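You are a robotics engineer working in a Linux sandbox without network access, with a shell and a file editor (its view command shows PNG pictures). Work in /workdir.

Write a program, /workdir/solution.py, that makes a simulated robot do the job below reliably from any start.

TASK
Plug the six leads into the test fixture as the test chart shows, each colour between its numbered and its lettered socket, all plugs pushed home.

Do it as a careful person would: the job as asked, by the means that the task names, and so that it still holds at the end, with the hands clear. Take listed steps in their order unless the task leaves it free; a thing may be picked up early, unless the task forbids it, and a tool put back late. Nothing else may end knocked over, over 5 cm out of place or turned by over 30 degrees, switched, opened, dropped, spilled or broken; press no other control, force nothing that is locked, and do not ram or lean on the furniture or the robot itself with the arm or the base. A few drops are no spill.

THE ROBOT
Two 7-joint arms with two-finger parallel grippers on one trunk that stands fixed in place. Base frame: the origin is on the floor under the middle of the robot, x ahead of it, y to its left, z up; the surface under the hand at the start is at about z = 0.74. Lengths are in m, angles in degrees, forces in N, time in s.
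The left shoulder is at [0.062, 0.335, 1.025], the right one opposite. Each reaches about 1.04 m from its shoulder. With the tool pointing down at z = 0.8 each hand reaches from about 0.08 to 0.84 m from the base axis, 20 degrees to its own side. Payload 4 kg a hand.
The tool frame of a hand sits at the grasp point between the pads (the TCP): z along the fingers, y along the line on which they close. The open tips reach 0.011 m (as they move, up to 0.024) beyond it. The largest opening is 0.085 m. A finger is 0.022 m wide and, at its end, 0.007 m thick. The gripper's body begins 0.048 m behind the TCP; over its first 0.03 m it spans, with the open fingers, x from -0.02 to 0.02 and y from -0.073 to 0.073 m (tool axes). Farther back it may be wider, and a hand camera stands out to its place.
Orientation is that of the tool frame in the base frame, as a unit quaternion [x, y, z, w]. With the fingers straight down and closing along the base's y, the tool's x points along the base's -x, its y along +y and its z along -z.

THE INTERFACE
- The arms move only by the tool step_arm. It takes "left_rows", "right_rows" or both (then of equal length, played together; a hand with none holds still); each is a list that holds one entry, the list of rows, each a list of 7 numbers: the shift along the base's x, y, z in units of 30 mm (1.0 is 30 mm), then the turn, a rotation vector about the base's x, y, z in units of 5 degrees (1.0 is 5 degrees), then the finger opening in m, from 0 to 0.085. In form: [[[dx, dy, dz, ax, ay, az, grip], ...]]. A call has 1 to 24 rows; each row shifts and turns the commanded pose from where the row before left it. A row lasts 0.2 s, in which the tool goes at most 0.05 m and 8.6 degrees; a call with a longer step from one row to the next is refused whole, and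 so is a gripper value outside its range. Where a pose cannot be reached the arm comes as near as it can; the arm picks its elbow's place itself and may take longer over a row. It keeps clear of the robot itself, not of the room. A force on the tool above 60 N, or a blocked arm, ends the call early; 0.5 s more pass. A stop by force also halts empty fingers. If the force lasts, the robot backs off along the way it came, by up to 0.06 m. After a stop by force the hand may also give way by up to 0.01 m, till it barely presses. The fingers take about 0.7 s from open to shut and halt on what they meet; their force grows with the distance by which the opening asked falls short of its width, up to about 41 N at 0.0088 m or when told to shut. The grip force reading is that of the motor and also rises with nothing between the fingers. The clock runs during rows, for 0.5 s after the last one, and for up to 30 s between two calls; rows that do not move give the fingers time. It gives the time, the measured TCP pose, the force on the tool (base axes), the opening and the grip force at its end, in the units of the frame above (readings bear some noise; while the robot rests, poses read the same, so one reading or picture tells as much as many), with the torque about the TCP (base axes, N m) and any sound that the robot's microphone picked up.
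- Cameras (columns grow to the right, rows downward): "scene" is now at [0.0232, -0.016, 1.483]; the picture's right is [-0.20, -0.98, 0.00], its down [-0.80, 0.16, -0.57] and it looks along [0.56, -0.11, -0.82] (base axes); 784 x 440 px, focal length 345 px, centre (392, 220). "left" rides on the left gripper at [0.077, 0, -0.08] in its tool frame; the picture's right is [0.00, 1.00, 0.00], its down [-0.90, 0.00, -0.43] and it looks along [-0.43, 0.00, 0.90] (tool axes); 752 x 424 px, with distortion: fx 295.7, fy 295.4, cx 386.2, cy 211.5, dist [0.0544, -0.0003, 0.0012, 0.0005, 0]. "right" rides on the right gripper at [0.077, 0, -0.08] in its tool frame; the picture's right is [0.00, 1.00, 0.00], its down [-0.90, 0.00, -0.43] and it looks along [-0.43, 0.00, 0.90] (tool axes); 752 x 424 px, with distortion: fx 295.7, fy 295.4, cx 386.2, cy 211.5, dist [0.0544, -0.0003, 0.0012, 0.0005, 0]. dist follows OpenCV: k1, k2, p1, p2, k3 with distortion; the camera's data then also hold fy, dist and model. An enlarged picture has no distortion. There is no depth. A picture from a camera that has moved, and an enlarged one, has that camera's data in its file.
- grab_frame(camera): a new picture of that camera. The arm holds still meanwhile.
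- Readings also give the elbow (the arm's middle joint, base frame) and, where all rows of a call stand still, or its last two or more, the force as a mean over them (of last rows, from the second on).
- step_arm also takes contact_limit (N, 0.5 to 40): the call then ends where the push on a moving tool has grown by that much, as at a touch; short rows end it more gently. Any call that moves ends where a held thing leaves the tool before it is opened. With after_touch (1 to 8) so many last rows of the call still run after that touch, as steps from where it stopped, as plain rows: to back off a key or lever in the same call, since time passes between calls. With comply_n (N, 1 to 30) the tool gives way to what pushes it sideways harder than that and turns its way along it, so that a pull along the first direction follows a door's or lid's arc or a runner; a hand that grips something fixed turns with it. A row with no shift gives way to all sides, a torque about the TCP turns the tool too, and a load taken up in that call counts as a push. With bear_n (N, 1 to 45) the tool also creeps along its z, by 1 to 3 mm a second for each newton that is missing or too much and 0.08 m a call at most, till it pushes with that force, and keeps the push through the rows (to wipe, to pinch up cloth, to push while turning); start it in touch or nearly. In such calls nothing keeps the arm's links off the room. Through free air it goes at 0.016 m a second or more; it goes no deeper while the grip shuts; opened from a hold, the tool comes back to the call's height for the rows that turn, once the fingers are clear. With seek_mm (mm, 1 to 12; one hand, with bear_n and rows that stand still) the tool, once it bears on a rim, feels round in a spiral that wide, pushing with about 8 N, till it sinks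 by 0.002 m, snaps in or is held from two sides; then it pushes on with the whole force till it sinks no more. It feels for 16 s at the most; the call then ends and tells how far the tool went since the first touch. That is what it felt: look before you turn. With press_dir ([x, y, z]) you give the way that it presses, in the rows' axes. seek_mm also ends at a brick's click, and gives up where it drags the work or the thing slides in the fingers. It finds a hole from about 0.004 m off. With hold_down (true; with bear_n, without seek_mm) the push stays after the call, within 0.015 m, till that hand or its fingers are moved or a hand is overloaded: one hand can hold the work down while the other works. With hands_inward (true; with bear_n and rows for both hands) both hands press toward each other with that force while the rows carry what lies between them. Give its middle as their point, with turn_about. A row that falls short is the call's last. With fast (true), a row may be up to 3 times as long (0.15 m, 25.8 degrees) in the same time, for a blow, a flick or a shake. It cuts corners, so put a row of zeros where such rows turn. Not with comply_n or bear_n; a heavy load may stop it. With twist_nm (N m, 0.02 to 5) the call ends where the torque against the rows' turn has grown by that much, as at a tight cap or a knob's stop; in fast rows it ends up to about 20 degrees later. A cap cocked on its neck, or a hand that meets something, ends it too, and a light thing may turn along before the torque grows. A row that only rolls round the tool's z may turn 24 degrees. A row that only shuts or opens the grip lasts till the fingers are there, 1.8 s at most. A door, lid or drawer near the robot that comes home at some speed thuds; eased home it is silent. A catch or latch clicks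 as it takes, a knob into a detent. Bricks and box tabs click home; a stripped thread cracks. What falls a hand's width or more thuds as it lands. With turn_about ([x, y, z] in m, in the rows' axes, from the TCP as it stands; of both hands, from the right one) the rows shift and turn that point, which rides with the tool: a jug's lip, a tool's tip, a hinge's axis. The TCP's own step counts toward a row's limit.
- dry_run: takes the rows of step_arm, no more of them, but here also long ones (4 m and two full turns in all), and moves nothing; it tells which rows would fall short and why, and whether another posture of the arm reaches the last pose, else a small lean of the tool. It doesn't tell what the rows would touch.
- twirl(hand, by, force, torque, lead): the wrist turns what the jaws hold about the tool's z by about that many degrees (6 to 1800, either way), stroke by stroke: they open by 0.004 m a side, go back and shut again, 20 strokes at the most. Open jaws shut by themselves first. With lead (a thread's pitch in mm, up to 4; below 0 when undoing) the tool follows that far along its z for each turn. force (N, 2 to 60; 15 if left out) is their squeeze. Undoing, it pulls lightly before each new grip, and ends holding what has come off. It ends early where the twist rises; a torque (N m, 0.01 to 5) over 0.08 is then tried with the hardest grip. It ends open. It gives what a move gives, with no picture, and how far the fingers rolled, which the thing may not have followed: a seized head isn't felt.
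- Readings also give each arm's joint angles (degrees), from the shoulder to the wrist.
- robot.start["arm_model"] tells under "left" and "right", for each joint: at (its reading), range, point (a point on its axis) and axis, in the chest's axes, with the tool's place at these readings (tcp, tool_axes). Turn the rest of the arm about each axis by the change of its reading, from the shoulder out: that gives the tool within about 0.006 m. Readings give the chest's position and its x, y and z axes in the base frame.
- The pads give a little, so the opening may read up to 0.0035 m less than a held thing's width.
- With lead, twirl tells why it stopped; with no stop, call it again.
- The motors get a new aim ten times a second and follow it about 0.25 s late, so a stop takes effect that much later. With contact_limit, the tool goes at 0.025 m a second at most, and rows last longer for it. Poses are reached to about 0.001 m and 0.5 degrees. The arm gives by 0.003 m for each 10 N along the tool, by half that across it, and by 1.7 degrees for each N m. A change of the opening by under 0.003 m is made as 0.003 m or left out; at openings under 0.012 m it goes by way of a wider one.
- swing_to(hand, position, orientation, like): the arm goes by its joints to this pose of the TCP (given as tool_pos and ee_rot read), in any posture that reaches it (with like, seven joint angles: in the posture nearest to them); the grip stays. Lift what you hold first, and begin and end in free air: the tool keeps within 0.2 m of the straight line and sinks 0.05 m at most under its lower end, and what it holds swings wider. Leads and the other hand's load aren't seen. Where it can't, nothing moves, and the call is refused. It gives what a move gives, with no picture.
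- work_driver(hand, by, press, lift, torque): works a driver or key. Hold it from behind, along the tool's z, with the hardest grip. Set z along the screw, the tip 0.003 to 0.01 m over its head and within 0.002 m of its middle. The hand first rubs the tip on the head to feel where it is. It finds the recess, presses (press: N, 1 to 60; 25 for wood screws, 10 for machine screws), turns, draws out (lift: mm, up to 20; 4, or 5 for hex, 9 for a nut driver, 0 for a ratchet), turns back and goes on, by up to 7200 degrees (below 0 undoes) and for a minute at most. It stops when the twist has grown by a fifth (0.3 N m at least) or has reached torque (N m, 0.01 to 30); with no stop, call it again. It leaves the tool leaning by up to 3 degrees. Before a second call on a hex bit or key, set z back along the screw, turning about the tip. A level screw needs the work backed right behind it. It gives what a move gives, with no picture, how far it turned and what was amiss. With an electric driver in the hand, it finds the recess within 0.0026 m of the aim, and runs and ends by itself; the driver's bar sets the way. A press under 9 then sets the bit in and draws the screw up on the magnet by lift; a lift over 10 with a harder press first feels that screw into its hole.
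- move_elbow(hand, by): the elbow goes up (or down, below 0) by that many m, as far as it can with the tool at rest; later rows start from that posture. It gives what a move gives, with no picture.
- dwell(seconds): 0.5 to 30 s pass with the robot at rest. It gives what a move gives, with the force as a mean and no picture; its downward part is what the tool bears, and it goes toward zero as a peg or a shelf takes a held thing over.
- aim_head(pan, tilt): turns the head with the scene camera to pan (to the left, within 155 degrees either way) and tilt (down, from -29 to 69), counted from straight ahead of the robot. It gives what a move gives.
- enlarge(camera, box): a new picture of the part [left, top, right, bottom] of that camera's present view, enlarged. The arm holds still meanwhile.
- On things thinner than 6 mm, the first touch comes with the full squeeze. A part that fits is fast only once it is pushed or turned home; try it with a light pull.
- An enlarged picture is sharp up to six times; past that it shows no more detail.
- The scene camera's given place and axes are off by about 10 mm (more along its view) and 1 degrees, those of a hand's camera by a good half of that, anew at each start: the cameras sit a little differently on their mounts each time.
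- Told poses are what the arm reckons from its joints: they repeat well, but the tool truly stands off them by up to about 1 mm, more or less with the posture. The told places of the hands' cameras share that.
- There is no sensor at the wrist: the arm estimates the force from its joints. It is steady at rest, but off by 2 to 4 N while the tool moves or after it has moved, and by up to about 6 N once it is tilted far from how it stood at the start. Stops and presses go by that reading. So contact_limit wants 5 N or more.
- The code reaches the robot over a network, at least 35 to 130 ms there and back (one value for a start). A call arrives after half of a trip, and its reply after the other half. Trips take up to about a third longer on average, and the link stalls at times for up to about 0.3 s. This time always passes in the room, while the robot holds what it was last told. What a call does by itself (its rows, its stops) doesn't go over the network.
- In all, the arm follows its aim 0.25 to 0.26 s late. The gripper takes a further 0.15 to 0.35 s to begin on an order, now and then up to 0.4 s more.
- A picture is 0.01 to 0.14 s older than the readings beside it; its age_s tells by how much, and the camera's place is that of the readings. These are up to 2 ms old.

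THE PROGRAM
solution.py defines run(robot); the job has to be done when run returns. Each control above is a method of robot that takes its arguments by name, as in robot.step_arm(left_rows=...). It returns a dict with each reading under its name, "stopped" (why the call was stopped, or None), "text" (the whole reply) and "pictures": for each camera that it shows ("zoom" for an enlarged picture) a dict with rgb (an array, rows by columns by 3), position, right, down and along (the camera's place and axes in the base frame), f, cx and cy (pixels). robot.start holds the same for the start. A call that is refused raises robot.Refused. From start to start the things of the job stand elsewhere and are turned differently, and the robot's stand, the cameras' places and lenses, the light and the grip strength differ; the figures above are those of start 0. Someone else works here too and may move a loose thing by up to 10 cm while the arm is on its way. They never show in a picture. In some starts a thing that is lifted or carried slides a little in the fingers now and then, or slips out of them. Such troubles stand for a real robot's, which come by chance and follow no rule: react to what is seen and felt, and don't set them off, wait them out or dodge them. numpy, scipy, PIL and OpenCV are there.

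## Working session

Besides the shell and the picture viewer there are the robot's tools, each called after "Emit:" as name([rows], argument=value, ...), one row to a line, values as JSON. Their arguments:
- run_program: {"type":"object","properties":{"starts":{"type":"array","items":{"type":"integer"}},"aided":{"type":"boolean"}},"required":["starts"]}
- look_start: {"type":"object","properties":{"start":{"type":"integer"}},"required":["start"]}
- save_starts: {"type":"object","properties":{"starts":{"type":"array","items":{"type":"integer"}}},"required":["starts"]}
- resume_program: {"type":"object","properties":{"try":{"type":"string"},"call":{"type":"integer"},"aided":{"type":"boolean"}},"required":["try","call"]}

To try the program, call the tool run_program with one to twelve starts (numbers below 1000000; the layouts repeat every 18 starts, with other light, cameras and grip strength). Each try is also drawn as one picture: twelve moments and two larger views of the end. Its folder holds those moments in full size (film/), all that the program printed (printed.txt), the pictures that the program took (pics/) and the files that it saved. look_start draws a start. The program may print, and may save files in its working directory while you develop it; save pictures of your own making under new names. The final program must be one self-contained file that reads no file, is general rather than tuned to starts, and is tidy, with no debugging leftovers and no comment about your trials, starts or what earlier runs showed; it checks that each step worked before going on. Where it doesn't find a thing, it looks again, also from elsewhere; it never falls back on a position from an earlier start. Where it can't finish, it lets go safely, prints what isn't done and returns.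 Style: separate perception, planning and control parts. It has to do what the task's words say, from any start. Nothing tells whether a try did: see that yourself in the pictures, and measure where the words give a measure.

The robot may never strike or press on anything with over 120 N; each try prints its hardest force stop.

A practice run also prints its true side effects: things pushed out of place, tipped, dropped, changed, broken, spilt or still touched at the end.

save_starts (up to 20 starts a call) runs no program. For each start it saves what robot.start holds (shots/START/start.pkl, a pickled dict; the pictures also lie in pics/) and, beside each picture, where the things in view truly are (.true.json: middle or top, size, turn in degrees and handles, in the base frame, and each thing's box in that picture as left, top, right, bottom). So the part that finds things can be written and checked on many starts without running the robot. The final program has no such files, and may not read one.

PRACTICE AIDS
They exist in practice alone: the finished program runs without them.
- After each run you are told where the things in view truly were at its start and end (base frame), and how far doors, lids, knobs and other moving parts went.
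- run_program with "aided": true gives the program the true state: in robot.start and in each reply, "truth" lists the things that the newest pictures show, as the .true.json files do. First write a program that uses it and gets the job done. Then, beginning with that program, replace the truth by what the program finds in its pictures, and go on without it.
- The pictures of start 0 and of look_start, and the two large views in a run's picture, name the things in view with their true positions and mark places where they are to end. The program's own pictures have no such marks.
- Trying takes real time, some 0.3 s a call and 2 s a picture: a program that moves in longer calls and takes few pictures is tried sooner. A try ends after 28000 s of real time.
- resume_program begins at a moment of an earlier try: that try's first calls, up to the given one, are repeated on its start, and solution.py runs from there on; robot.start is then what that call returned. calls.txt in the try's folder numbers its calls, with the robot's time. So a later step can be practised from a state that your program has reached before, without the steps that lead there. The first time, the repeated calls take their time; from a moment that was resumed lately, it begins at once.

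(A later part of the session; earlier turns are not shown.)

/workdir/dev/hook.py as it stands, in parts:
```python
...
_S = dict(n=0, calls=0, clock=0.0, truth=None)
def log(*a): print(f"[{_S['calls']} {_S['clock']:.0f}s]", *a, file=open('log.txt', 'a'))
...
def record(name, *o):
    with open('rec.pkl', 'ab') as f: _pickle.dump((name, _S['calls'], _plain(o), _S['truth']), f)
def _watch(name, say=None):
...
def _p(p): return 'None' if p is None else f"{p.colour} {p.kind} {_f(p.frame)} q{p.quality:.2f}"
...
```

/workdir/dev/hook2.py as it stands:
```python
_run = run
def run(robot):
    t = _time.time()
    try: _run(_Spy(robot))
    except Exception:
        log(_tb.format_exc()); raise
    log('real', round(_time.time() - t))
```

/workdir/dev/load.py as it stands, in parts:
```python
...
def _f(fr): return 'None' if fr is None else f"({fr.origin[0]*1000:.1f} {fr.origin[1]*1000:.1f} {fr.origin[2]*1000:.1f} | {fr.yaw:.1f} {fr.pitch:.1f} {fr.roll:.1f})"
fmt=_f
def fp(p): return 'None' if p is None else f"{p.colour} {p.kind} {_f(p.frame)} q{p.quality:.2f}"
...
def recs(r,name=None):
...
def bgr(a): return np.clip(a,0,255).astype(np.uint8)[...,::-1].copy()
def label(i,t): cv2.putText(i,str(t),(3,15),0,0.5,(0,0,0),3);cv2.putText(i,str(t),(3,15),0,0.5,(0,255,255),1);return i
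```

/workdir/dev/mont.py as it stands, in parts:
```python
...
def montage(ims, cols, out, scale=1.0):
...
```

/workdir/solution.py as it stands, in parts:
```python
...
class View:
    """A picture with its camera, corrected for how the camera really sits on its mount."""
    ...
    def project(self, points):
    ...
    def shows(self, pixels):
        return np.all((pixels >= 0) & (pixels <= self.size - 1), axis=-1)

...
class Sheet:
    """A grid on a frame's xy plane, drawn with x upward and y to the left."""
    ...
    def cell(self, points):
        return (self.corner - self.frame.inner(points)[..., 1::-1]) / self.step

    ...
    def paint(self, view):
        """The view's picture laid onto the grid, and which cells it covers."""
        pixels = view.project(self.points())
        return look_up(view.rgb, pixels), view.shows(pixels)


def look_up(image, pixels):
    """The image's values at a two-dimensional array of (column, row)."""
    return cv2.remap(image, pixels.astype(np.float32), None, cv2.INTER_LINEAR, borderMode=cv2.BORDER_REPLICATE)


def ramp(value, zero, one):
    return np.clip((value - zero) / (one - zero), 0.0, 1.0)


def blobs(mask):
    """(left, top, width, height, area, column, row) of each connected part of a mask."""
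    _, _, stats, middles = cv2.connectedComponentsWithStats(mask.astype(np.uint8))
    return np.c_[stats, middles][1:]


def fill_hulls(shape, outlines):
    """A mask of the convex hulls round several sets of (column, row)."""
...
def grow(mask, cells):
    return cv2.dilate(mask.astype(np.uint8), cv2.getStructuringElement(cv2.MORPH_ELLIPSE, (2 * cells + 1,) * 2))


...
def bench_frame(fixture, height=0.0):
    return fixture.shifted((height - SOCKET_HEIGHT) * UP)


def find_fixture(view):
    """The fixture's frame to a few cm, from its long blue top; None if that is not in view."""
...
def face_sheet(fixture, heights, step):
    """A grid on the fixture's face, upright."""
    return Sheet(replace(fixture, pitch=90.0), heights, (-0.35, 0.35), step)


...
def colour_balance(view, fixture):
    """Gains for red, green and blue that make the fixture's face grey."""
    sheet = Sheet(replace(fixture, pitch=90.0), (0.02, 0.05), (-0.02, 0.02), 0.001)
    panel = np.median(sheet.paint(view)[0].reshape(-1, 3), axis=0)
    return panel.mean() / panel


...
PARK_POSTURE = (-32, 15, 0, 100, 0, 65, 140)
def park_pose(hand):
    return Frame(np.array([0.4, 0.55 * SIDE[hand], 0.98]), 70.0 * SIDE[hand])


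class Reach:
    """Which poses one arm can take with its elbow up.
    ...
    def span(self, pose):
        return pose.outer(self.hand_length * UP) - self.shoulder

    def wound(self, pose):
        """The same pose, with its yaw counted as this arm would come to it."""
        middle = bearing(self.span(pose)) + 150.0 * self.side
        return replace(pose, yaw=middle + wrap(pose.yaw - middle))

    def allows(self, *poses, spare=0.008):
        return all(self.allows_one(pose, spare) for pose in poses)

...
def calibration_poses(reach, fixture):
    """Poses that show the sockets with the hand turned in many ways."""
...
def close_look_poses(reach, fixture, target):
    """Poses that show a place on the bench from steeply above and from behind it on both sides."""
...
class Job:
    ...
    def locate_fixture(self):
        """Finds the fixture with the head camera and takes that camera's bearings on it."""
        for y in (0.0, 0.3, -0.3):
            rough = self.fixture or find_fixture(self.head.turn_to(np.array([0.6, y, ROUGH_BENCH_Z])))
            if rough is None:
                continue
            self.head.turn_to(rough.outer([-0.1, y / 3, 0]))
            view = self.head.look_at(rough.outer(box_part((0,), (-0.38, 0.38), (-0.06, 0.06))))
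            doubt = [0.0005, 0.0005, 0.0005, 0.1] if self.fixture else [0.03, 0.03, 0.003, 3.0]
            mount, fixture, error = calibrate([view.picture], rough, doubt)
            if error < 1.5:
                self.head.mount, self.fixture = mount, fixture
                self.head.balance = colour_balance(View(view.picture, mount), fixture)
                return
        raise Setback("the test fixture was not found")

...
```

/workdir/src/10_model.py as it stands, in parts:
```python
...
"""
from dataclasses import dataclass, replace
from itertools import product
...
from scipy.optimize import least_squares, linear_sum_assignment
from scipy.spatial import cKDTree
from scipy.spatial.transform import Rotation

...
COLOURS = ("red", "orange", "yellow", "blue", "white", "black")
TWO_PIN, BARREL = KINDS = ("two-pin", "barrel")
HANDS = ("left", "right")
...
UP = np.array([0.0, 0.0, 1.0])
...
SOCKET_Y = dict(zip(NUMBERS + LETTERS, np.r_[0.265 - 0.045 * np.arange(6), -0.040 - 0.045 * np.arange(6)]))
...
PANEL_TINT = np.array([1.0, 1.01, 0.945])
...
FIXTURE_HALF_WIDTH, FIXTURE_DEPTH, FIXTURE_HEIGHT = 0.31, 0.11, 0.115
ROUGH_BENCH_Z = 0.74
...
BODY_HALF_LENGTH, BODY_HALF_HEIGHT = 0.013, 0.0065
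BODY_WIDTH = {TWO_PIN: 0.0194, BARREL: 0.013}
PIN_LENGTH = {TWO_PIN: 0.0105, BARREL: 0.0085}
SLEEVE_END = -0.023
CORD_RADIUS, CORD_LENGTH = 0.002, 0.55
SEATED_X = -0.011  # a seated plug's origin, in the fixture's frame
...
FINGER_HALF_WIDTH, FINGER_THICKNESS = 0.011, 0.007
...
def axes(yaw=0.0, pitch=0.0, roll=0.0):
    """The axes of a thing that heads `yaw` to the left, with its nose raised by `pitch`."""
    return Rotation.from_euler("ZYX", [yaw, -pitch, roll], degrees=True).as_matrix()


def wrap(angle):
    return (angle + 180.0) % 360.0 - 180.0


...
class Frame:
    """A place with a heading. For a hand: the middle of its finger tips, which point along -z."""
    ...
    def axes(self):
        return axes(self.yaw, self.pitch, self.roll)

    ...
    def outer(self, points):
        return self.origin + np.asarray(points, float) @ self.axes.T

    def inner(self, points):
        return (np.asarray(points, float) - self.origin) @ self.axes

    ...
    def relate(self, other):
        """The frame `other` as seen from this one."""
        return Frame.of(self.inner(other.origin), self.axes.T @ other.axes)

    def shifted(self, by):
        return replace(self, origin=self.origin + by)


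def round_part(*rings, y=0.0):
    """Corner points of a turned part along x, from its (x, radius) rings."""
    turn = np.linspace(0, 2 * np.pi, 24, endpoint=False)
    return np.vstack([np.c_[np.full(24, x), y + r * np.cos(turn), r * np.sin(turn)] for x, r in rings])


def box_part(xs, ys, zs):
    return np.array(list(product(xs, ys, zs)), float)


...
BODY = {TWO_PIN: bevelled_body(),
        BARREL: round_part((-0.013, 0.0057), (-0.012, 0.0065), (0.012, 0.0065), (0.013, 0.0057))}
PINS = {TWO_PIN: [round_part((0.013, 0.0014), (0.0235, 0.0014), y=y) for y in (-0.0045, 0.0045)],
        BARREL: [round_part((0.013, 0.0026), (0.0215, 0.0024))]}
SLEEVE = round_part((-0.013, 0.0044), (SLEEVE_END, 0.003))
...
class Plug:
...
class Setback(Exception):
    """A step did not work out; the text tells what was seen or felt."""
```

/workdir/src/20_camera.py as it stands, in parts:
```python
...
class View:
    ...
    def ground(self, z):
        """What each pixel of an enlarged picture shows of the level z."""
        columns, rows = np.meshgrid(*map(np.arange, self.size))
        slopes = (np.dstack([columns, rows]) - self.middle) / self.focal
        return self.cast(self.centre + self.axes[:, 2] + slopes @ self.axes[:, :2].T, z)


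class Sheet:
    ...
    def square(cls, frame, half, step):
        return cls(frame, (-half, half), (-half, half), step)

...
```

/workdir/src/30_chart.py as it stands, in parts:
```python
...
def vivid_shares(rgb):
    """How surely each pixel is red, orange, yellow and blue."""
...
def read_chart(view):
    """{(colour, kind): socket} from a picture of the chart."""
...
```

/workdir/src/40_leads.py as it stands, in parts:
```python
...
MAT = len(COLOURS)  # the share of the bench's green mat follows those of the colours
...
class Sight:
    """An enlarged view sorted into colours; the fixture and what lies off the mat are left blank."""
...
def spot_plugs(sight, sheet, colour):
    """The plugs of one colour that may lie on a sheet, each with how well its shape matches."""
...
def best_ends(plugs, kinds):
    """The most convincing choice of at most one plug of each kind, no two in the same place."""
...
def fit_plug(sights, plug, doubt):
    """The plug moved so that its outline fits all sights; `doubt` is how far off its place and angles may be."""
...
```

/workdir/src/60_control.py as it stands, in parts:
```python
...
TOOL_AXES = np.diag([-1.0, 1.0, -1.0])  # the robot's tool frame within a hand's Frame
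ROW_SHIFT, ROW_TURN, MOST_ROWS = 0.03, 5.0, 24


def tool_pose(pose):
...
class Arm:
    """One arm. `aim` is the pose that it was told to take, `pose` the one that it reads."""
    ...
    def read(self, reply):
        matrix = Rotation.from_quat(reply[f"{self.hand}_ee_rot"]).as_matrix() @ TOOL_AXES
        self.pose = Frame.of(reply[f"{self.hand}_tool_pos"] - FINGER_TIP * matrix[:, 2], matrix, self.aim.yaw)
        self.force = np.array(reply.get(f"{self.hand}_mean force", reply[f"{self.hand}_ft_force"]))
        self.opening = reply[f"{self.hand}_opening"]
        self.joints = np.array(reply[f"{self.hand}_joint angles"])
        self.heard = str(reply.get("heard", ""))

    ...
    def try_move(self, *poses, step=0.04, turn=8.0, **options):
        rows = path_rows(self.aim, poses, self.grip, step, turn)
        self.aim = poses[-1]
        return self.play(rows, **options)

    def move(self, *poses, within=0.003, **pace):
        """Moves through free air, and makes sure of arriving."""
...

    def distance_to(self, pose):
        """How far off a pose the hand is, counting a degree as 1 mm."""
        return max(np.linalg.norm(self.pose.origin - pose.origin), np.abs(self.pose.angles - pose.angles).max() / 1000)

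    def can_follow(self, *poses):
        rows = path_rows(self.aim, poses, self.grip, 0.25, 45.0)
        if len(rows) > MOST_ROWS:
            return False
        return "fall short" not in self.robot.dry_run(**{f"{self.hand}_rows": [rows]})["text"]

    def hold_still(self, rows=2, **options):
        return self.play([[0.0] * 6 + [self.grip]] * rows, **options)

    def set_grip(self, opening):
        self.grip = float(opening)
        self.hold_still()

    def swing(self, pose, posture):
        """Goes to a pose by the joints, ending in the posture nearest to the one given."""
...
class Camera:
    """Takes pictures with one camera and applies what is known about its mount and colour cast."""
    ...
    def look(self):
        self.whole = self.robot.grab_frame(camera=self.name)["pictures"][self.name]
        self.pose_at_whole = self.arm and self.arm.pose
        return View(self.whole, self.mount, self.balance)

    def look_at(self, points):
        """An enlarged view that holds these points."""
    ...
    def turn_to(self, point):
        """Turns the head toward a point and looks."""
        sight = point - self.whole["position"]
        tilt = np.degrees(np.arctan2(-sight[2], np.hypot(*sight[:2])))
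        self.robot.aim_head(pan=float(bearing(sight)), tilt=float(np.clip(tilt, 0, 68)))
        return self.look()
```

```bash
cd /workdir && cat > src/45_bench.py <<'E'


# ======================================================================================
# Perception: what lies round the plugs
# ======================================================================================

CORD_CONE = round_part((SLEEVE_END, 0.004), (-0.065, 0.014))  # where a plug's own cord runs at first


def thick_part(mask, cells):
    return cv2.morphologyEx(np.uint8(mask), cv2.MORPH_OPEN, cv2.getStructuringElement(cv2.MORPH_ELLIPSE, (cells, cells)))


def find_clutter(sights, plug, bench_z):
    """The top of whatever lies near a plug, a point for each square mm, as far as the sights agree on it."""
    sheet = Sheet.square(Frame(np.r_[plug.frame.origin[:2], bench_z]), 0.09, 0.001)
    points = sheet.points()
    beliefs = []  # of each pixel: 0 for the mat, 1 for a thing, between them where it can't be told
    for sight in sights:
        def draw(*parts):
            return fill_hulls(sight.blank.shape, [sight.view.project(plug.frame.outer(part)) for part in parts])

        own = draw(BODY[plug.kind], SLEEVE, *PINS[plug.kind])
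        own |= draw(CORD_CONE) & grow(sight.shares[..., COLOURS.index(plug.colour)] > 0.5, 2)
        beliefs.append(np.float32(np.where(sight.blank | grow(own, 3), 0.5, sight.shares[..., MAT] < 0.5)))

    def filled(height):
        pixels = [sight.view.project(points + height * UP) for sight in sights]
        votes = np.array([np.where(sight.view.shows(at), look_up(belief, at), 0.5)
                          for sight, belief, at in zip(sights, beliefs, pixels)])
        return thick_part((votes.min(0) > 0.25) & (votes.mean(0) > 0.74), 3)

    low = filled(CORD_RADIUS)
    flat_cords = grow(low > grow(thick_part(low, 11), 2), 1)
    for sight, belief in zip(sights, beliefs):
        belief[look_up(flat_cords, sheet.cell(sight.view.ground(bench_z + CORD_RADIUS))) > 0] *= 0.5
    top = 2 * CORD_RADIUS * low
    for height in np.arange(0.006, 0.062, 0.003):
        top[filled(height) > 0] = height + CORD_RADIUS
    return (points + top[..., None] * UP)[top > 0]


def find_mat_edge(sight, fixture):
    """How far toward the robot the mat reaches, as an x of the fixture's frame."""
    sheet = Sheet(bench_frame(fixture), (-0.6, -0.15), (-0.4, 0.4), 0.002)
    seen = sight.view.shows(sight.view.project(sheet.points()))
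    bare = sight.at(sheet.points())[..., MAT].sum(1) <= 0.4 * seen.sum(1)
    return -0.146 - sheet.step * np.r_[bare, True].argmax()


class Layout:
    """Where the wanted plugs lie on the bench, and where there is room."""

    def __init__(self, sights, fixture, mat_edge, wanted):
        self.sheet = Sheet(bench_frame(fixture, BODY_HALF_HEIGHT), (mat_edge - 0.03, 0.03), (-0.56, 0.56), 0.001)
        self.shares = np.max([sight.at(self.sheet.points()) for sight in sights], axis=0)
        self.plugs = {}
        for colour in {colour for colour, _ in wanted}:
            spotted = [plug for sight in sights for plug in spot_plugs(sight, self.sheet, colour)]
            for plug in best_ends(spotted, [kind for kind in KINDS if (colour, kind) in wanted]):
                self.plugs[plug.name] = plug

    def others_than(self, colour):
        """A mask of everything but the mat and one lead."""
        own = thick_part(self.shares[..., COLOURS.index(colour)] > 0.4, 2)
        return thick_part((self.shares[..., MAT] < 0.5) > grow(own, 2), 2)

    def room_for(self, colour, frames):
        """For each frame, how far from other things a plug of this colour would lie there."""
        room = ndimage.distance_transform_edt(1 - self.others_than(colour)) * self.sheet.step
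        spine = box_part((-0.014, -0.004, 0.006), (0,), (0,))
        return look_up(np.float32(room), self.sheet.cell([frame.outer(spine) for frame in frames])).min(-1)

    def times_crossed(self, colour):
        """How often other leads seem to lie over this one."""
        own = self.shares[..., COLOURS.index(colour)] > 0.4
        pieces = blobs(grow(thick_part(own, 2), 1) & (self.shares[..., MAT] < 0.9))
        return max(int((pieces[:, 4] > 80).sum()) - 1, 0)


def shows_plug(view, fixture, colour, socket):
    """Whether a plug of this colour sticks out of a socket."""
    top = Sheet(fixture.carry(Frame(np.array([SEATED_X, SOCKET_Y[socket], BODY_HALF_HEIGHT]))),
                (-0.012, 0.008), (-0.003, 0.003), 0.001)
    rgb = top.paint(view)[0]
    if colour in HUES:
        return vivid_shares(rgb)[..., COLOURS.index(colour)].mean() > 0.3
    panel = np.median(face_sheet(fixture, (-0.04, 0.05), 0.004).paint(view)[0])
    return (rgb.mean(-1) > 0.7 * panel).mean() > 0.75 if colour == "white" else (rgb.mean(-1) < 0.7 * panel).mean() > 0.6
E
cat > src/55_grasp.py <<'E'


# ======================================================================================
# Planning: grasps, places and the order of the plugs
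# ======================================================================================

TRAVEL_HEIGHT = 0.085  # of the finger tips over the bench: above the cords of seated plugs
HAND_TIERS = np.array([  # height over the tips, extent ahead, behind, and to each side of the opening
    [0.000, 0.011, 0.011, 0.007], [0.012, 0.011, 0.011, 0.014], [0.036, 0.011, 0.011, 0.020],
    [0.037, 0.0195, 0.0195, 0.022], [0.070, 0.020, 0.020, 0.058], [0.085, 0.022, 0.100, 0.060],
    [0.110, 0.040, 0.105, 0.060]])


@dataclass(frozen=True, eq=False)
class Grasp:
    pose: Frame
    opening: float  # on the way down
    widths: tuple  # between which the fingers should come to rest
    cost: float


def grasp_at(plug, along, pitch, lift, gap, cost, turn=0.0):
    """A grasp `along` a plug's axis from the middle of its body, the tips `lift` over its underside."""
    on_body = along + FINGER_HALF_WIDTH > -BODY_HALF_LENGTH
    width = BODY_WIDTH[plug.kind] if on_body else 0.009
    height = lift + FINGER_HALF_WIDTH * np.sin(np.radians(abs(pitch))) - BODY_HALF_HEIGHT
    pose = plug.frame.carry(Frame(np.array([along, 0.0, height]), turn, pitch))
    return Grasp(pose, width + 2 * gap, (width - 0.002 if on_body else 0.001, width + 0.0015), cost)


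def plugging_grasps(plug):
    """Grasps that leave the fingers clear of the fixture when the plug is home."""
    return [grasp_at(plug, along - back, pitch, lift, gap, cost + 1200 * back + 1500 * lift - 1200 * gap)
            for (pitch, along, cost), back, lift, gap
            in product([(12, -0.005, 0), (19, -0.005, 2), (26, -0.004, 5), (3, -0.0095, 6)],
                       (0.0, 0.004), (0.001, 0.0045), (0.005, 0.0025))
            if pitch < 15 or back + lift < 0.002 or (plug.kind == TWO_PIN and pitch < 20)
            if pitch < 5 or lift < 0.002 or plug.kind == TWO_PIN]


def shifting_grasps(plug):
    """Grasps that are good enough to move a plug about, by its body, its sleeve or its cord."""
    return [grasp_at(plug, along, pitch, 0.0006, gap, 100 * abs(along + 0.003) + 0.1 * abs(pitch) - 1000 * gap + turn / 60,
                     turn)
            for along, pitch, gap, turn in product((0.014, 0.006, -0.003, -0.016, -0.028, -0.038, -0.048),
                                                   (0, 15, 30, -15), (0.005, 0.0025), (0, 180))
            if along > -0.03 or abs(pitch) < 20]


def snag_area(grasp, clutter):
    """How many square mm of other things the fingers would pinch or, counted for less, come down on."""
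    x, y, z = Frame(grasp.pose.origin, grasp.pose.yaw).inner(clutter).T
    slope = np.tan(np.radians(grasp.pose.pitch))
    lean = np.minimum(z, 0.035) * slope
    met = ((np.abs(x + lean / 2) < FINGER_HALF_WIDTH + 0.001 + np.abs(lean) / 2) & (z > x * slope)
           & (np.abs(y) < grasp.opening / 2 + FINGER_THICKNESS + 0.001))
    trodden = (np.abs(y) > grasp.opening / 2 + 0.001) & (z < 0.004)
    return (met * np.where(trodden, 0.25, 1.0)).sum()


def hand_meets(pose, opening, points, margin=0.003):
    x, y, z = pose.inner(points).T
    ahead, behind, aside = (np.interp(z + margin, HAND_TIERS[:, 0], extent) + margin for extent in HAND_TIERS.T[1:])
    return bool(((z > -margin) & (x < ahead) & (x > -behind) & (np.abs(y) < opening / 2 + aside)).any())


class Planner:
    """Decides which plug comes next, which hand takes it, how, and where to."""

    def __init__(self, reach, fixture, chart, seated):
        self.reach, self.fixture, self.chart, self.seated = reach, fixture, chart, seated
        self.bench = bench_frame(fixture)

    def raised(self, pose, height=TRAVEL_HEIGHT):
        return replace(pose, origin=np.r_[pose.origin[:2], self.bench.origin[2] + height])

    def seat(self, name, x=SEATED_X):
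        """A plug's frame in line with its socket, within the fixture's frame."""
        return Frame(np.array([x, SOCKET_Y[self.chart[name]], 0.0]))

    def obstacles(self):
        """Points of the fixture and of the seated plugs, with the space under them."""
        ys = np.arange(-FIXTURE_HALF_WIDTH - 0.02, FIXTURE_HALF_WIDTH + 0.021, 0.006)
        parts = [box_part((0.0,), ys, np.arange(0.0, FIXTURE_HEIGHT + 0.005, 0.008)),
                 box_part(np.arange(0.0, FIXTURE_DEPTH, 0.015), ys[::3], (0.06, FIXTURE_HEIGHT + 0.005))]
        parts += [box_part(np.arange(-0.032, 0, 0.008), self.seat(name).origin[1] + np.array([-0.009, 0.0, 0.009]),
                           np.arange(0.002, 0.06, 0.008)) for name in self.seated]
        return self.bench.outer(np.vstack(parts))

    def workable(self, hand, grasps):
        """Those of the grasps that a hand can come down to, with the wrist wound as it has to be."""
        reach, obstacles = self.reach[hand], self.obstacles()
        for grasp in grasps:
            pose = reach.wound(grasp.pose)
            if reach.allows(pose, self.raised(pose)) and not hand_meets(pose, grasp.opening, obstacles):
                yield replace(grasp, pose=pose)

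    def ways_in(self, hand, plug, grasps=None):
        """The grasps with which a hand can take a plug all the way into its socket."""
        for grasp in self.workable(hand, grasps or plugging_grasps(plug)):
            home = self.fixture.carry(self.seat(plug.name)).carry(plug.frame.relate(grasp.pose))
            pushed = home.shifted(0.02 * self.fixture.axes[:, 0])
            if abs(grasp.pose.yaw - home.yaw) < 185 and self.reach[hand].allows(pushed, self.raised(home)):
                yield grasp

    def hands_for(self, plug):
        """The hands that can do something with a plug: those that can plug it in, else those that can shift it."""
        def strain(hand):
            return sum(np.linalg.norm(self.reach[hand].span(frame))
                       for frame in (plug.frame, self.fixture.carry(self.seat(plug.name))))

        able = ([hand for hand in HANDS if any(self.ways_in(hand, plug))]
                or [hand for hand in HANDS if any(self.workable(hand, shifting_grasps(plug)))])
        return sorted(able, key=strain)

    def other_end(self, plug, layout):
        """Where the other plug of a lead is, if that is known."""
        name = plug.colour, KINDS[plug.kind == TWO_PIN]
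        if name in self.seated:
            return self.fixture.outer(self.seat(name).origin)
        return layout.plugs[name].frame.origin if name in layout.plugs else None

    def resting_pose(self, hand, plug, grasp, layout):
        """The hand pose that lays a held plug on a free place from which it can be plugged in."""
        xs, ys = np.arange(-0.26, -0.075, 0.01), np.arange(-0.42, 0.42, 0.01)
        frames = [self.bench.carry(Frame(np.array([x, y, BODY_HALF_HEIGHT]))) for x, y in product(xs, ys)]
        places = np.array([frame.origin for frame in frames])
        goal = self.fixture.outer(self.seat(plug.name, -0.11).origin)
        cost = (np.linalg.norm(places - plug.frame.origin, axis=1) + 0.6 * np.linalg.norm(places - goal, axis=1)
                - 15 * np.minimum(layout.room_for(plug.colour, frames), 0.03))
        other = self.other_end(plug, layout)
        if other is not None:
            apart = np.linalg.norm(places - other, axis=1)
            cost += 3 * np.maximum(apart - 0.75 * CORD_LENGTH, 0) + 10 * np.maximum(0.06 - apart, 0)
        hold = plug.frame.relate(grasp.pose)
        fallback = None
        for index in np.argsort(cost):
            there = replace(plug, frame=frames[index])
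            for laying in self.workable(hand, [replace(grasp, pose=there.frame.carry(hold))]):
                if abs(laying.pose.yaw - grasp.pose.yaw) < 200:
                    fallback = fallback or laying.pose
                    if self.surely_pluggable(there):
                        return laying.pose
        return fallback

    def surely_pluggable(self, plug):
        """Whether a plug could be plugged in from here even if its cord pulled it aside a little."""
        strays = [replace(plug, frame=plug.frame.carry(Frame(np.array([0.0, y, 0.0]), 500 * y))) for y in (-0.025, 0.025)]
        return any(all(any(self.ways_in(hand, stray, [grasp_at(stray, -0.005, 19, 0.001, 0.005, 0)])) for stray in strays)
                   for hand in HANDS)

    def bother(self, plug, layout):
        """How much speaks against taking this plug now."""
        place, socket = self.bench.inner(plug.frame.origin), self.seat(plug.name).origin
        cost = 2.0 * ramp(layout.room_for(plug.colour, [plug.frame])[0] - BODY_WIDTH[plug.kind] / 2, 0.008, 0.0)
        cost += 0.6 * min(layout.times_crossed(plug.colour), 3) - 2.0 * place[0] + 0.5 * (1 - plug.quality)
        cost += 2.0 * abs(socket[1] - place[1])
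        other = self.other_end(plug, layout)
        if any(colour == plug.colour for colour, _ in self.seated):
            cost -= 2.5
        elif other is not None:
            other = self.bench.inner(other)
            cost += 2.0 * ((socket[1] - other[1]) * (place[1] - other[1]) < 0)
        return cost
E
cat > src/70_job.py <<'E'


# ======================================================================================
# Control: one hand at work
# ======================================================================================

LYING_DOUBT = np.array([0.003, 0.003, 0.003, 5.0, 4.0, 3.0])
HELD_DOUBT = np.array([0.002, 0.001, 0.002, 0.5, 5.0, 0.01])
STRONGEST_PUSH = 52.0


class Hand:
    """An arm with its camera. `fixture` is where this arm, with its own small errors, finds the fixture."""

    def __init__(self, robot, name):
        self.name, self.arm, self.reach = name, Arm(robot, name), Reach(robot.start, name)
        self.camera = Camera(robot, name, self.arm)
        self.fixture = None

    def park(self):
        self.arm.swing(park_pose(self.name), PARK_POSTURE)

    def calibrate(self, fixture):
        for _ in range(3):
            pictures = []
            for pose in calibration_poses(self.reach, fixture):
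                self.arm.try_move(pose)
                self.arm.hold_still(1)
                pictures.append(self.camera.look().picture)
            mount, found, error = calibrate(pictures, fixture, [0.015, 0.015, 0.003, 1.5])
            if error < 1.5:
                self.camera.mount, self.fixture = mount, found
                self.camera.balance = colour_balance(View(pictures[0], mount), found)
                return
            fixture = fixture.shifted(np.array([-0.02, 0.0, 0.01]))
        raise Setback(f"the {self.name} camera does not make out the sockets")

    def sight(self, point, half):
        return Sight(self.camera.look_at(point + box_part((-half, half), (-half, half), (0,))), self.fixture)

    def inspect(self, plug):
        """Looks at a plug from close by: where exactly it lies, and what lies round it."""
        sights = []
        middle = plug.frame.outer([-0.015, 0, 0])
        for pose in close_look_poses(self.reach, self.fixture, middle):
            self.arm.try_move(pose)
            self.arm.hold_still(1)
            sights.append(self.sight(middle, 0.065))
        bench = bench_frame(self.fixture)
        sheet = Sheet.square(Frame(np.r_[plug.frame.origin[:2], bench.origin[2] + BODY_HALF_HEIGHT]), 0.04, 0.001)
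        ends = best_ends([end for sight in sights[:2] for end in spot_plugs(sight, sheet, plug.colour)], KINDS)
        for end in ends:
            if end.kind == plug.kind and len(sights) > 1:
                end = fit_plug(sights, end, LYING_DOUBT)
                if end.quality > 0.3:
                    return settled(end, bench.origin[2]), find_clutter(sights, end, bench.origin[2])
        raise Setback("it was not seen from close by")

    def take(self, plug, grasp, above):
        """Comes down on a plug and grips it. Gives the plug as it sits in the hand's frame."""
        arm = self.arm
        arm.grip = grasp.opening
        path = [replace(above, origin=np.r_[above.origin[:2], max(above.origin[2], arm.aim.origin[2])]), above]
        if not arm.can_follow(*path, grasp.pose):
            raise Setback("the arm cannot follow the way to it")
        arm.move(*path)
        arm.lower_to(grasp.pose.shifted(0.02 * UP))
        again = fit_plug([self.sight(plug.frame.origin, 0.03)], plug, LYING_DOUBT * [1, 1, 0.01, 1, 0.01, 0.01])
        if again.quality < 0.2 or np.linalg.norm(again.frame.origin - plug.frame.origin) > 0.003:
            raise Setback("it has moved")
        arm.lower_to(grasp.pose)
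        held = arm.pose.relate(plug.frame)
        arm.set_grip(0.0)
        if not grasp.widths[0] < arm.opening < grasp.widths[1]:
            opening = arm.opening
            arm.set_grip(grasp.opening)
            raise Setback(f"the fingers shut to {1000 * opening:.1f} mm")
        return replace(plug, frame=Frame(held.origin * (1, 0, 1), 180.0 * round(held.yaw / 180), held.pitch))

    def carry(self, *poses):
        """Moves with a plug in the fingers, and makes sure that it stays there."""
        opening = self.arm.opening
        self.arm.move(*poses, step=0.025, turn=7.0)
        if self.arm.opening < opening - 0.003:
            raise Setback("it slipped in the fingers")

    def check_held(self, held):
        """Looks how a plug sits in the fingers, against the mat."""
        expected = replace(held, frame=self.arm.pose.carry(held.frame))
        seen = fit_plug([self.sight(expected.frame.outer([-0.004, 0, 0]), 0.035)], expected, HELD_DOUBT)
        if seen.quality < 0.2:
            raise Setback("it does not sit in the fingers as it was taken")
        return replace(seen, frame=self.arm.pose.relate(seen.frame))

    def lay_down(self, pose, above, opening):
        self.carry(above)
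        self.arm.try_move(pose.shifted(0.02 * UP), step=0.02)
        self.arm.try_move(pose.shifted(0.001 * UP), step=0.005, contact_limit=TOUCH)
        self.arm.set_grip(opening)

    def plug_in(self, held, seat):
        """Sets a held plug into its socket and pushes it home; `seat` is its place there."""
        arm, ahead = self.arm, self.fixture.axes[:, 0]
        home = self.fixture.carry(seat).carry(held.frame.relate(Frame(np.zeros(3))))
        stroke = SEATED_X + BODY_HALF_LENGTH + PIN_LENGTH[held.kind]
        before = home.shifted(-(stroke + 0.008) * ahead)
        self.carry(before.shifted(0.035 * UP), before)
        arm.settle_at(home.shifted(-(stroke + 0.002) * ahead))
        arm.hold_still(6, bear_n=12, seek_mm=5, press_dir=ahead.tolist())
        arm.aim = arm.pose
        if "snap" not in arm.heard:
            if (home.origin - arm.pose.origin) @ ahead > stroke - 0.0022:
                raise Setback("it did not find the socket")
            if not arm.push(ahead, home.origin @ ahead + 0.005, 44.0) and not self.push_from_behind(held, seat):
                raise Setback("it did not snap home")
        arm.set_grip(BODY_WIDTH[held.kind] + 0.01)

    def push_from_behind(self, held, seat):
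        """Takes a half-seated plug by its sleeve, where it cannot slide through the fingers, and pushes again."""
        arm, ahead = self.arm, self.fixture.axes[:, 0]
        arm.set_grip(BODY_WIDTH[held.kind] + 0.008)
        corner = self.fixture.outer(seat.origin + (-BODY_HALF_LENGTH, 0.0, -0.002))
        shift = self.fixture.axes.T @ (corner - arm.aim.outer([FINGER_HALF_WIDTH, 0, 0]))
        home = arm.aim.shifted(self.fixture.axes @ (shift * (1, 0, 1)))
        arm.move(home.shifted(-0.011 * ahead), step=0.008)
        arm.set_grip(0.0)
        return arm.push(ahead, home.origin @ ahead + 0.008, STRONGEST_PUSH)


# ======================================================================================
# The job
# ======================================================================================

class Job:
    def __init__(self, robot):
        self.robot = robot
        self.hands = {name: Hand(robot, name) for name in HANDS}
        self.head = Camera(robot, "scene")
        self.fixture = self.planner = self.mat_edge = None
        self.seated, self.setbacks = set(), Counter()

    def prepare(self):
        for hand in self.hands.values():
            hand.park()
        self.locate_fixture()
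        for hand in self.hands.values():
            hand.calibrate(self.fixture)
            self.fixture = hand.fixture
            hand.arm.try_move(park_pose(hand.name))
            hand.park()
        found = [hand.fixture for hand in self.hands.values()]
        self.fixture = Frame(np.mean([frame.origin for frame in found], axis=0), np.mean([frame.yaw for frame in found]))
        chart = self.look_at_chart()
        self.locate_fixture()
        self.mat_edge = find_mat_edge(self.bench_sight((-0.5, -0.1), (-0.4, 0.4)), self.fixture)
        self.planner = Planner({name: hand.reach for name, hand in self.hands.items()}, self.fixture, chart, self.seated)

    def locate_fixture(self):
        """Finds the fixture with the head camera and takes that camera's bearings on it."""
        for y in (0.0, 0.3, -0.3):
            rough = self.fixture or find_fixture(self.head.turn_to(np.array([0.6, y, ROUGH_BENCH_Z])))
            if rough is None:
                continue
            self.head.turn_to(rough.outer([-0.1, y / 3, 0]))
            view = self.head.look_at(rough.outer(box_part((0,), (-0.38, 0.38), (-0.06, 0.06))))
            doubt = [0.0005, 0.0005, 0.0005, 0.1] if self.fixture else [0.03, 0.03, 0.003, 3.0]
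            mount, fixture, error = calibrate([view.picture], rough, doubt)
            if error < 1.5:
                self.head.mount, self.fixture = mount, fixture
                self.head.balance = colour_balance(View(view.picture, mount), fixture)
                return
        raise Setback("the test fixture was not found")

    def look_at_chart(self):
        for y, half in ((0.0, 0.38), (0.0, 0.28), (0.2, 0.3), (-0.2, 0.3), (0.0, 0.5)):
            self.head.turn_to(self.fixture.outer([0.22, y, 0.2]))
            with suppress(Setback):
                return read_chart(self.head.look_at(self.fixture.outer(box_part((0.22,), (y - half, y + half), (0.0, 0.42)))))
        raise Setback("the test chart could not be read")

    def bench_sight(self, xs, ys):
        view = self.head.look_at(bench_frame(self.fixture).outer(box_part(xs, ys, (0,))))
        return Sight(view, self.fixture, self.mat_edge or -np.inf)

    def survey(self):
        """Looks which plugs are still in their sockets, and where the others lie."""
        face = self.head.look_at(self.fixture.outer(box_part((0, -0.04), (-0.3, 0.3), (-0.05, 0.05))))
        self.seated -= {name for name in self.seated if not shows_plug(face, self.fixture, name[0], self.planner.chart[name])}
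        sights = [self.bench_sight((self.mat_edge - 0.04, 0.01), ys) for ys in ((-0.04, 0.52), (-0.52, 0.04))]
        return Layout(sights, self.fixture, self.mat_edge, set(self.planner.chart) - self.seated)

    def work(self):
        for _ in range(45):
            layout = self.survey()
            if not layout.plugs:
                return
            plug = min(layout.plugs.values(), key=lambda p: self.planner.bother(p, layout) + 1.2 * self.setbacks[p.name])
            names = self.planner.hands_for(plug)
            if not names:
                self.setbacks[plug.name] += 2
                continue
            hand = self.hands[names[self.setbacks[plug.name] % len(names)]]
            try:
                self.handle(hand, plug, layout)
            except (Setback, self.robot.Refused) as setback:
                print(f"{plug.colour} {plug.kind} plug: {setback}")
                self.setbacks[plug.name] += 1
            self.withdraw(hand)

    def handle(self, hand, plug, layout):
        """Plugs a plug in, or else moves it to where that can be done."""
        planner = self.planner
        plug, clutter = hand.inspect(plug)

        def best(grasps):
            return min(grasps, key=lambda grasp: grasp.cost + snag_area(grasp, clutter), default=None)

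        grasp = best(planner.ways_in(hand.name, plug))
        direct = grasp is not None and snag_area(grasp, clutter) < 14 + 12 * self.setbacks[plug.name]
        if not direct:
            grasp = best(planner.workable(hand.name, shifting_grasps(plug)))
            self.setbacks[plug.name] += 1
        if grasp is None:
            raise Setback("there is no way to take it")
        held = hand.take(plug, grasp, planner.raised(grasp.pose))
        try:
            drawn = grasp.pose.shifted(0.003 * UP - 0.015 * plug.frame.axes[:, 0])
            hand.carry(drawn, planner.raised(drawn))
            if direct:
                staged = hand.fixture.carry(planner.seat(plug.name, -0.15)).carry(plug.frame.relate(grasp.pose))
                hand.carry(planner.raised(staged))
                held = hand.check_held(held)
                hand.plug_in(held, planner.seat(plug.name))
                self.seated.add(plug.name)
        finally:
            if hand.arm.grip == 0:
                self.put_down(hand, held, grasp, layout)

    def put_down(self, hand, held, grasp, layout):
        arm = hand.arm
        arm.aim = arm.pose
        if self.fixture.inner(arm.pose.origin)[0] > -0.06:
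            arm.try_move(arm.pose.shifted(-0.035 * self.fixture.axes[:, 0]), step=0.01)
        arm.try_move(self.planner.raised(arm.aim))
        plug = replace(held, frame=arm.pose.carry(held.frame))
        pose = self.planner.resting_pose(hand.name, plug, replace(grasp, pose=arm.pose), layout) or grasp.pose
        if arm.opening > 0.001:
            with suppress(Setback):
                hand.lay_down(pose, self.planner.raised(pose), grasp.opening + 0.004)
        if arm.grip == 0:
            arm.set_grip(grasp.opening + 0.004)

    def withdraw(self, hand):
        """Takes an open hand up and out of the head camera's view."""
        arm = hand.arm
        arm.aim = arm.pose
        height = self.planner.bench.inner(arm.pose.origin)[2]
        if height < 0.16:
            back = -0.004 * self.fixture.axes[:, 0]
            arm.try_move(arm.pose.shifted(0.03 * UP + back), self.planner.raised(arm.pose.shifted(4 * back), 0.2))
        arm.try_move(park_pose(hand.name), step=0.048, turn=8.4)
        hand.park()


def run(robot):
    job = Job(robot)
    try:
        job.prepare()
        job.work()
    except (Setback, robot.Refused) as setback:
        print(f"Stopped: {setback}")
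    left = [f"{colour} {kind}" for colour, kind in product(COLOURS, KINDS) if (colour, kind) not in job.seated]
    print("Not plugged in: " + ", ".join(left) if left else "All twelve plugs are home.")
E
python3 - <<'E'
p='src/10_model.py';s=open(p).read()
s=s.replace("from dataclasses","from collections import Counter\nfrom contextlib import suppress\nfrom dataclasses").replace("from scipy.spatial import cKDTree\n","")
open(p,'w').write(s)
p='src/40_leads.py';s=open(p).read()
s+='''

def settled(plug, bench_z):
    """A measured plug, taken to lie flat on the bench as far as it does not clearly lie otherwise."""
    frame = plug.frame
    pitch = frame.pitch * ramp(abs(frame.pitch), 2, 4)
    roll = frame.roll * ramp(abs(frame.roll), 5, 9) * (plug.kind == TWO_PIN)
    lowest = (BODY[plug.kind] @ axes(0, pitch, roll)[2]).min()
    gap = frame.origin[2] + lowest - bench_z
    z = bench_z - lowest + gap * ramp(gap, 0.0015, 0.003)
    return replace(plug, frame=Frame(np.r_[frame.origin[:2], z], frame.yaw, pitch, roll))
'''
open(p,'w').write(s)
p='src/60_control.py';s=open(p).read()
s=s.replace("ROW_SHIFT, ROW_TURN, MOST_ROWS = 0.03, 5.0, 24\n","ROW_SHIFT, ROW_TURN, MOST_ROWS = 0.03, 5.0, 24\nTOUCH = 10.0  # N; clearly more than the force reading wanders\n")
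s=s.replace('''    def distance_to(self''','''    def settle_at(self, pose):
        """Goes to a pose close by, and takes out what the arm is still off by."""
        for _ in range(2):
            self.aim = self.pose
            if self.distance_to(pose) > 0.0004:
                self.try_move(pose, step=0.004, turn=2.0)

    def lower_to(self, pose):
        """Comes down to a pose, the last stretch slowly and no further than to a touch."""
        if self.aim.origin[2] > pose.origin[2] + 0.03:
            self.try_move(pose, step=0.012)
        else:
            self.aim = self.pose
            self.try_move(pose.shifted(0.015 * UP), pose, step=0.005, contact_limit=TOUCH)
        if self.distance_to(pose) > 0.0045:
            raise Setback("the fingers came down on something")

    def push(self, ahead, furthest, strongest):
        """Pushes step by step until a snap is heard, then eases off. Tells whether it was heard."""
        rest = self.force
        snapped = False
        for _ in range(14):
            moved = self.try_move(self.aim.shifted(0.0035 * ahead), step=0.002)
            snapped = "snap" in self.heard
            if snapped or not moved or abs(self.force @ ahead) > strongest or self.pose.origin @ ahead > furthest:
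                break
        for _ in range(2):
            self.try_move(self.aim.shifted((self.pose.origin - self.aim.origin) @ ahead * ahead), step=0.008)
            snapped |= "snap" in self.heard
        return snapped

    def distance_to(self''').replace("        rest = self.force\n","")
open(p,'w').write(s)
p='dev/hook2.py'
open(p,'w').write('''_watch('fit_plug', lambda a, r: f"{len(a[0])} {_p(r)} moved {_f(a[1].frame.relate(r.frame))}" + _tr(r))
_watch('find_clutter')
_watch('read_chart', lambda a, r: ' '.join(c + s for (c, k), s in r.items()))
def _tr(p):
    t = {x['name']: x for x in _S['truth'] or []}.get(f'{p.colour} {p.kind} plug')
    return '' if t is None else f" TRUE d{np.round((p.frame.origin - t['centre']) * 1000, 1)} yaw {wrap(t['yaw'] + 90):.0f} tilt {t.get('tilt')}"
def _method(cls, name, say):
    fn = getattr(cls, name)
    def g(*a, **k):
        try: r = fn(*a, **k)
        except Exception as e:
            log(name, 'raised', repr(e)); raise
        s = say(a, r)
        if s: log(name, s)
        return r
    setattr(cls, name, g)
def _lay(a, r):
    record('layout', *a[1:], a[0].plugs)
    miss = set(a[4]) - set(a[0].plugs)
    return ' '.join(f"{p.colour[:3]}{p.kind[0]}({(a[2].inner(p.frame.origin)[0]*1000):.0f},{(a[2].inner(p.frame.origin)[1]*1000):.0f},{p.frame.yaw:.0f},q{p.quality:.1f})" for _, p in sorted(a[0].plugs.items())) + (f' MISSING {miss}' if miss else '')
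_method(Layout, '__init__', _lay)
_sp = shows_plug
def shows_plug(*a):
    r = _sp(*a); record('shows_plug', a, r)
    if not r: log('NOT SHOWN', a[2:])
    return r
_h = Job.handle
def _handle(s, hand, plug, *a):
    log('=====', hand.name, _p(plug)); return _h(s, hand, plug, *a)
Job.handle = _handle
_t = Hand.take
def _take(s, plug, grasp, *a):
    log('grasp', _f(plug.frame.relate(grasp.pose)), f'open {grasp.opening*1000:.0f} yaw {grasp.pose.yaw:.0f} snag {snag_area(grasp, _S["clutter"]):.0f}'); record('grasp', plug, grasp)
    r = _t(s, plug, grasp, *a); log('took', _f(r.frame), f'{s.arm.opening*1000:.1f}'); return r
Hand.take = _take
_method(Hand, 'inspect', lambda a, r: _S.update(clutter=r[1]))
_method(Planner, 'resting_pose', lambda a, r: _f(r))
_method(Hand, 'push_from_behind', lambda a, r: f'{r}')
_pi = Hand.plug_in
def _plug_in(s, held, seat):
    _S['trace'] = []; _S['home'] = s.fixture.carry(seat).carry(held.frame.relate(Frame(np.zeros(3)))).origin
    try: return _pi(s, held, seat)
    finally: log('plug_in', ' '.join(_S.pop('trace')))
Hand.plug_in = _plug_in
def _rd(a, r):
    arm = a[0]
    if 'trace' in _S:
        d = (arm.pose.origin - _S['home']) * 1000
        _S['trace'].append(f"{d[0]:.1f},{d[1]:.1f},{d[2]:.1f}/{-arm.force[0]:.0f}N" + ('*' + arm.heard if arm.heard not in ('', 'None') else ''))
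_method(Arm, 'read', _rd)
import builtins as _b
def print(*a, **k):
    if 'file' not in k: log('PRINT', *a)
    _b.print(*a, **k)
'''+open(p).read())
E
cat > dev/build.sh <<'E'
#!/bin/bash
cd /workdir
if [ "$1" = final ]; then cat src/*.py > solution.py; else cat src/*.py dev/hook.py dev/hook2.py > solution.py; fi
python3 -m pyflakes solution.py 2>/dev/null; (cd /tmp && python3 -c "exec(open('/workdir/solution.py').read())") && wc -l solution.py
E
chmod +x dev/build.sh; dev/build.sh
cd dev; cat > t_clut.py <<'E'
from load import *
start=pickle.load(open('/workdir/shots/0/start.pkl','rb'))
reach={h:Reach(start,h) for h in HANDS}
def draw(S,q,cl,g,bz):
    sh=Sheet.square(Frame(np.r_[q.frame.outer([-.01,0,0])[:2],bz+0.004],0),0.05,0.0004)
    im=bgr(sh.paint(S[0].view)[0])
    for p in cl:
        h=p[2]-bz;cv2.circle(im,tuple(sh.cell(p).astype(int).tolist()),0,(255,255,0) if h<0.0045 else (255,0,255) if h<0.02 else (120,0,0),-1)
    if g:
      for s in(-1,1):
        b=sh.cell(g.pose.outer([[-.011,s*g.opening/2,0],[.011,s*g.opening/2,0],[.011,s*(g.opening/2+.007),0],[-.011,s*(g.opening/2+.007),0]]))
        cv2.polylines(im,[b.astype(np.int32)],True,(0,0,0),1)
      r=q.frame.relate(g.pose);label(im,f"p{r.pitch:.0f} s{r.origin[0]*1000:.0f} z{r.origin[2]*1000:.1f} snag{snag_area(g,cl):.0f}")
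    return im
if __name__=='__main__':
  ims=[]
  for r in [4,11,13,16,3]:
    chart=read_chart(list(recs(f'007_start{r}','chart'))[0][2][2])
    for n,c,(fx,views),_ in recs(f'007_start{r}','survey'):
        t0=time.time();e=find_mat_edge(Sight(views[0],fx),fx)
        L=Layout([Sight(v,fx,e) for v in views],fx,e,set(chart));P=Planner(reach,fx,chart,set());t1=time.time()
        print(r,round(e,3),round(t1-t0,1),[(p.colour[:3]+p.kind[0],round(float(P.bother(p,L)),1),L.times_crossed(p.colour),''.join(h[0] for h in P.hands_for(p))+('' if any(any(P.ways_in(h,p)) for h in HANDS) else '!')) for p in L.plugs.values()],round(time.time()-t1,1))
    for n,c,(fx,views,name,t),T in recs(f'007_start{r}','close'):
        if not(name.startswith('black') or name.startswith('red')):continue
        for v in views: v.balance=v.balance*PANEL_TINT/PANEL_TINT.mean()
        S=[Sight(v,fx) for v in views];col,kind,_=name.split();bz=fx.origin[2]-.05
        q=fit_plug(S,Plug(col,kind,Frame(np.array(t['centre']),t['yaw']+90)),LYING_DOUBT)
        cl=find_clutter(S,q,bz);q=settled(q,bz)
        g=min(plugging_grasps(q),key=lambda g:g.cost+snag_area(g,cl));ims.append(draw(S,q,cl,g,bz))
  montage(ims,5,'m1.png',1.2)
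  p=L.plugs['blue',TWO_PIN];g=next(P.workable('right',shifting_grasps(p)));t0=time.time();print(fp(p),fmt(P.resting_pose('right',p,g,L)),time.time()-t0)
E
python3 t_clut.py
```

```text
1492 solution.py
4 -0.362 8.1 [('orat', 1.5, 1, 'lr'), ('orab', 1.7, 1, 'rl'), ('whit', 2.3, 1, 'lr'), ('whib', 1.4, 1, 'lr'), ('yelt', 2.0, 2, 'l'), ('yelb', 4.1, 2, 'rl'), ('blut', 3.3, 1, 'l'), ('blub', 4.0, 1, 'rl'), ('blat', 4.5, 3, 'lr'), ('blab', 3.7, 3, 'rl'), ('redt', 4.5, 0, 'l'), ('redb', 2.3, 0, 'l!')] 0.5
11 -0.362 9.2 [('orat', 2.7, 8, 'rl'), ('orab', 2.4, 8, 'r'), ('whit', 2.9, 2, 'lr'), ('whib', 2.4, 2, 'rl'), ('yelt', 2.6, 3, 'rl'), ('yelb', 4.2, 3, 'rl'), ('blut', 1.8, 0, 'r'), ('blub', 2.7, 0, 'r'), ('blat', 2.8, 1, 'rl'), ('blab', 3.4, 1, 'r'), ('redt', 3.9, 0, 'lr'), ('redb', 1.7, 0, 'r')] 0.4
13 -0.36 8.8 [('orat', 1.5, 0, 'lr'), ('orab', 2.3, 0, 'rl'), ('whit', 3.3, 11, 'lr'), ('whib', 2.4, 11, 'lr'), ('yelt', 2.6, 3, 'lr'), ('yelb', 4.3, 3, 'rl'), ('blut', 3.4, 2, 'rl'), ('blub', 4.0, 2, 'rl'), ('blat', 4.7, 5, 'rl'), ('blab', 2.3, 5, 'rl'), ('redt', 6.4, 3, 'lr'), ('redb', 3.8, 3, 'rl')] 0.4
16 -0.362 9.0 [('orat', 5.1, 3, 'lr'), ('orab', 2.6, 3, 'lr'), ('whit', 4.3, 1, 'l'), ('whib', 1.3, 1, 'l'), ('yelt', 2.6, 3, 'l'), ('yelb', 2.1, 3, 'lr'), ('blut', 3.3, 1, 'l'), ('blub', 3.9, 1, 'rl'), ('blat', 3.9, 2, 'lr'), ('blab', 3.9, 2, 'rl'), ('redt', 4.7, 1, 'l'), ('redb', 2.3, 1, 'l')] 0.4
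3 -0.36 9.0 [('orat', 2.8, 2, 'lr'), ('orab', 2.7, 2, 'lr'), ('whit', 3.2, 10, 'lr'), ('whib', 2.5, 10, 'lr'), ('yelt', 2.0, 2, 'l'), ('yelb', 1.6, 2, 'lr'), ('blut', 3.5, 2, 'l'), ('blub', 4.2, 2, 'rl'), ('blat', 4.6, 4, 'lr'), ('blab', 2.2, 4, 'rl'), ('redt', 5.4, 2, 'lr'), ('redb', 3.0, 2, 'lr')] 0.4
blue two-pin (468.4 -247.7 746.6 | -30.0 0.0 0.0) q0.68 (478.5 -199.7 740.7 | -0.1 -0.0 0.0) 0.15809059143066406
```

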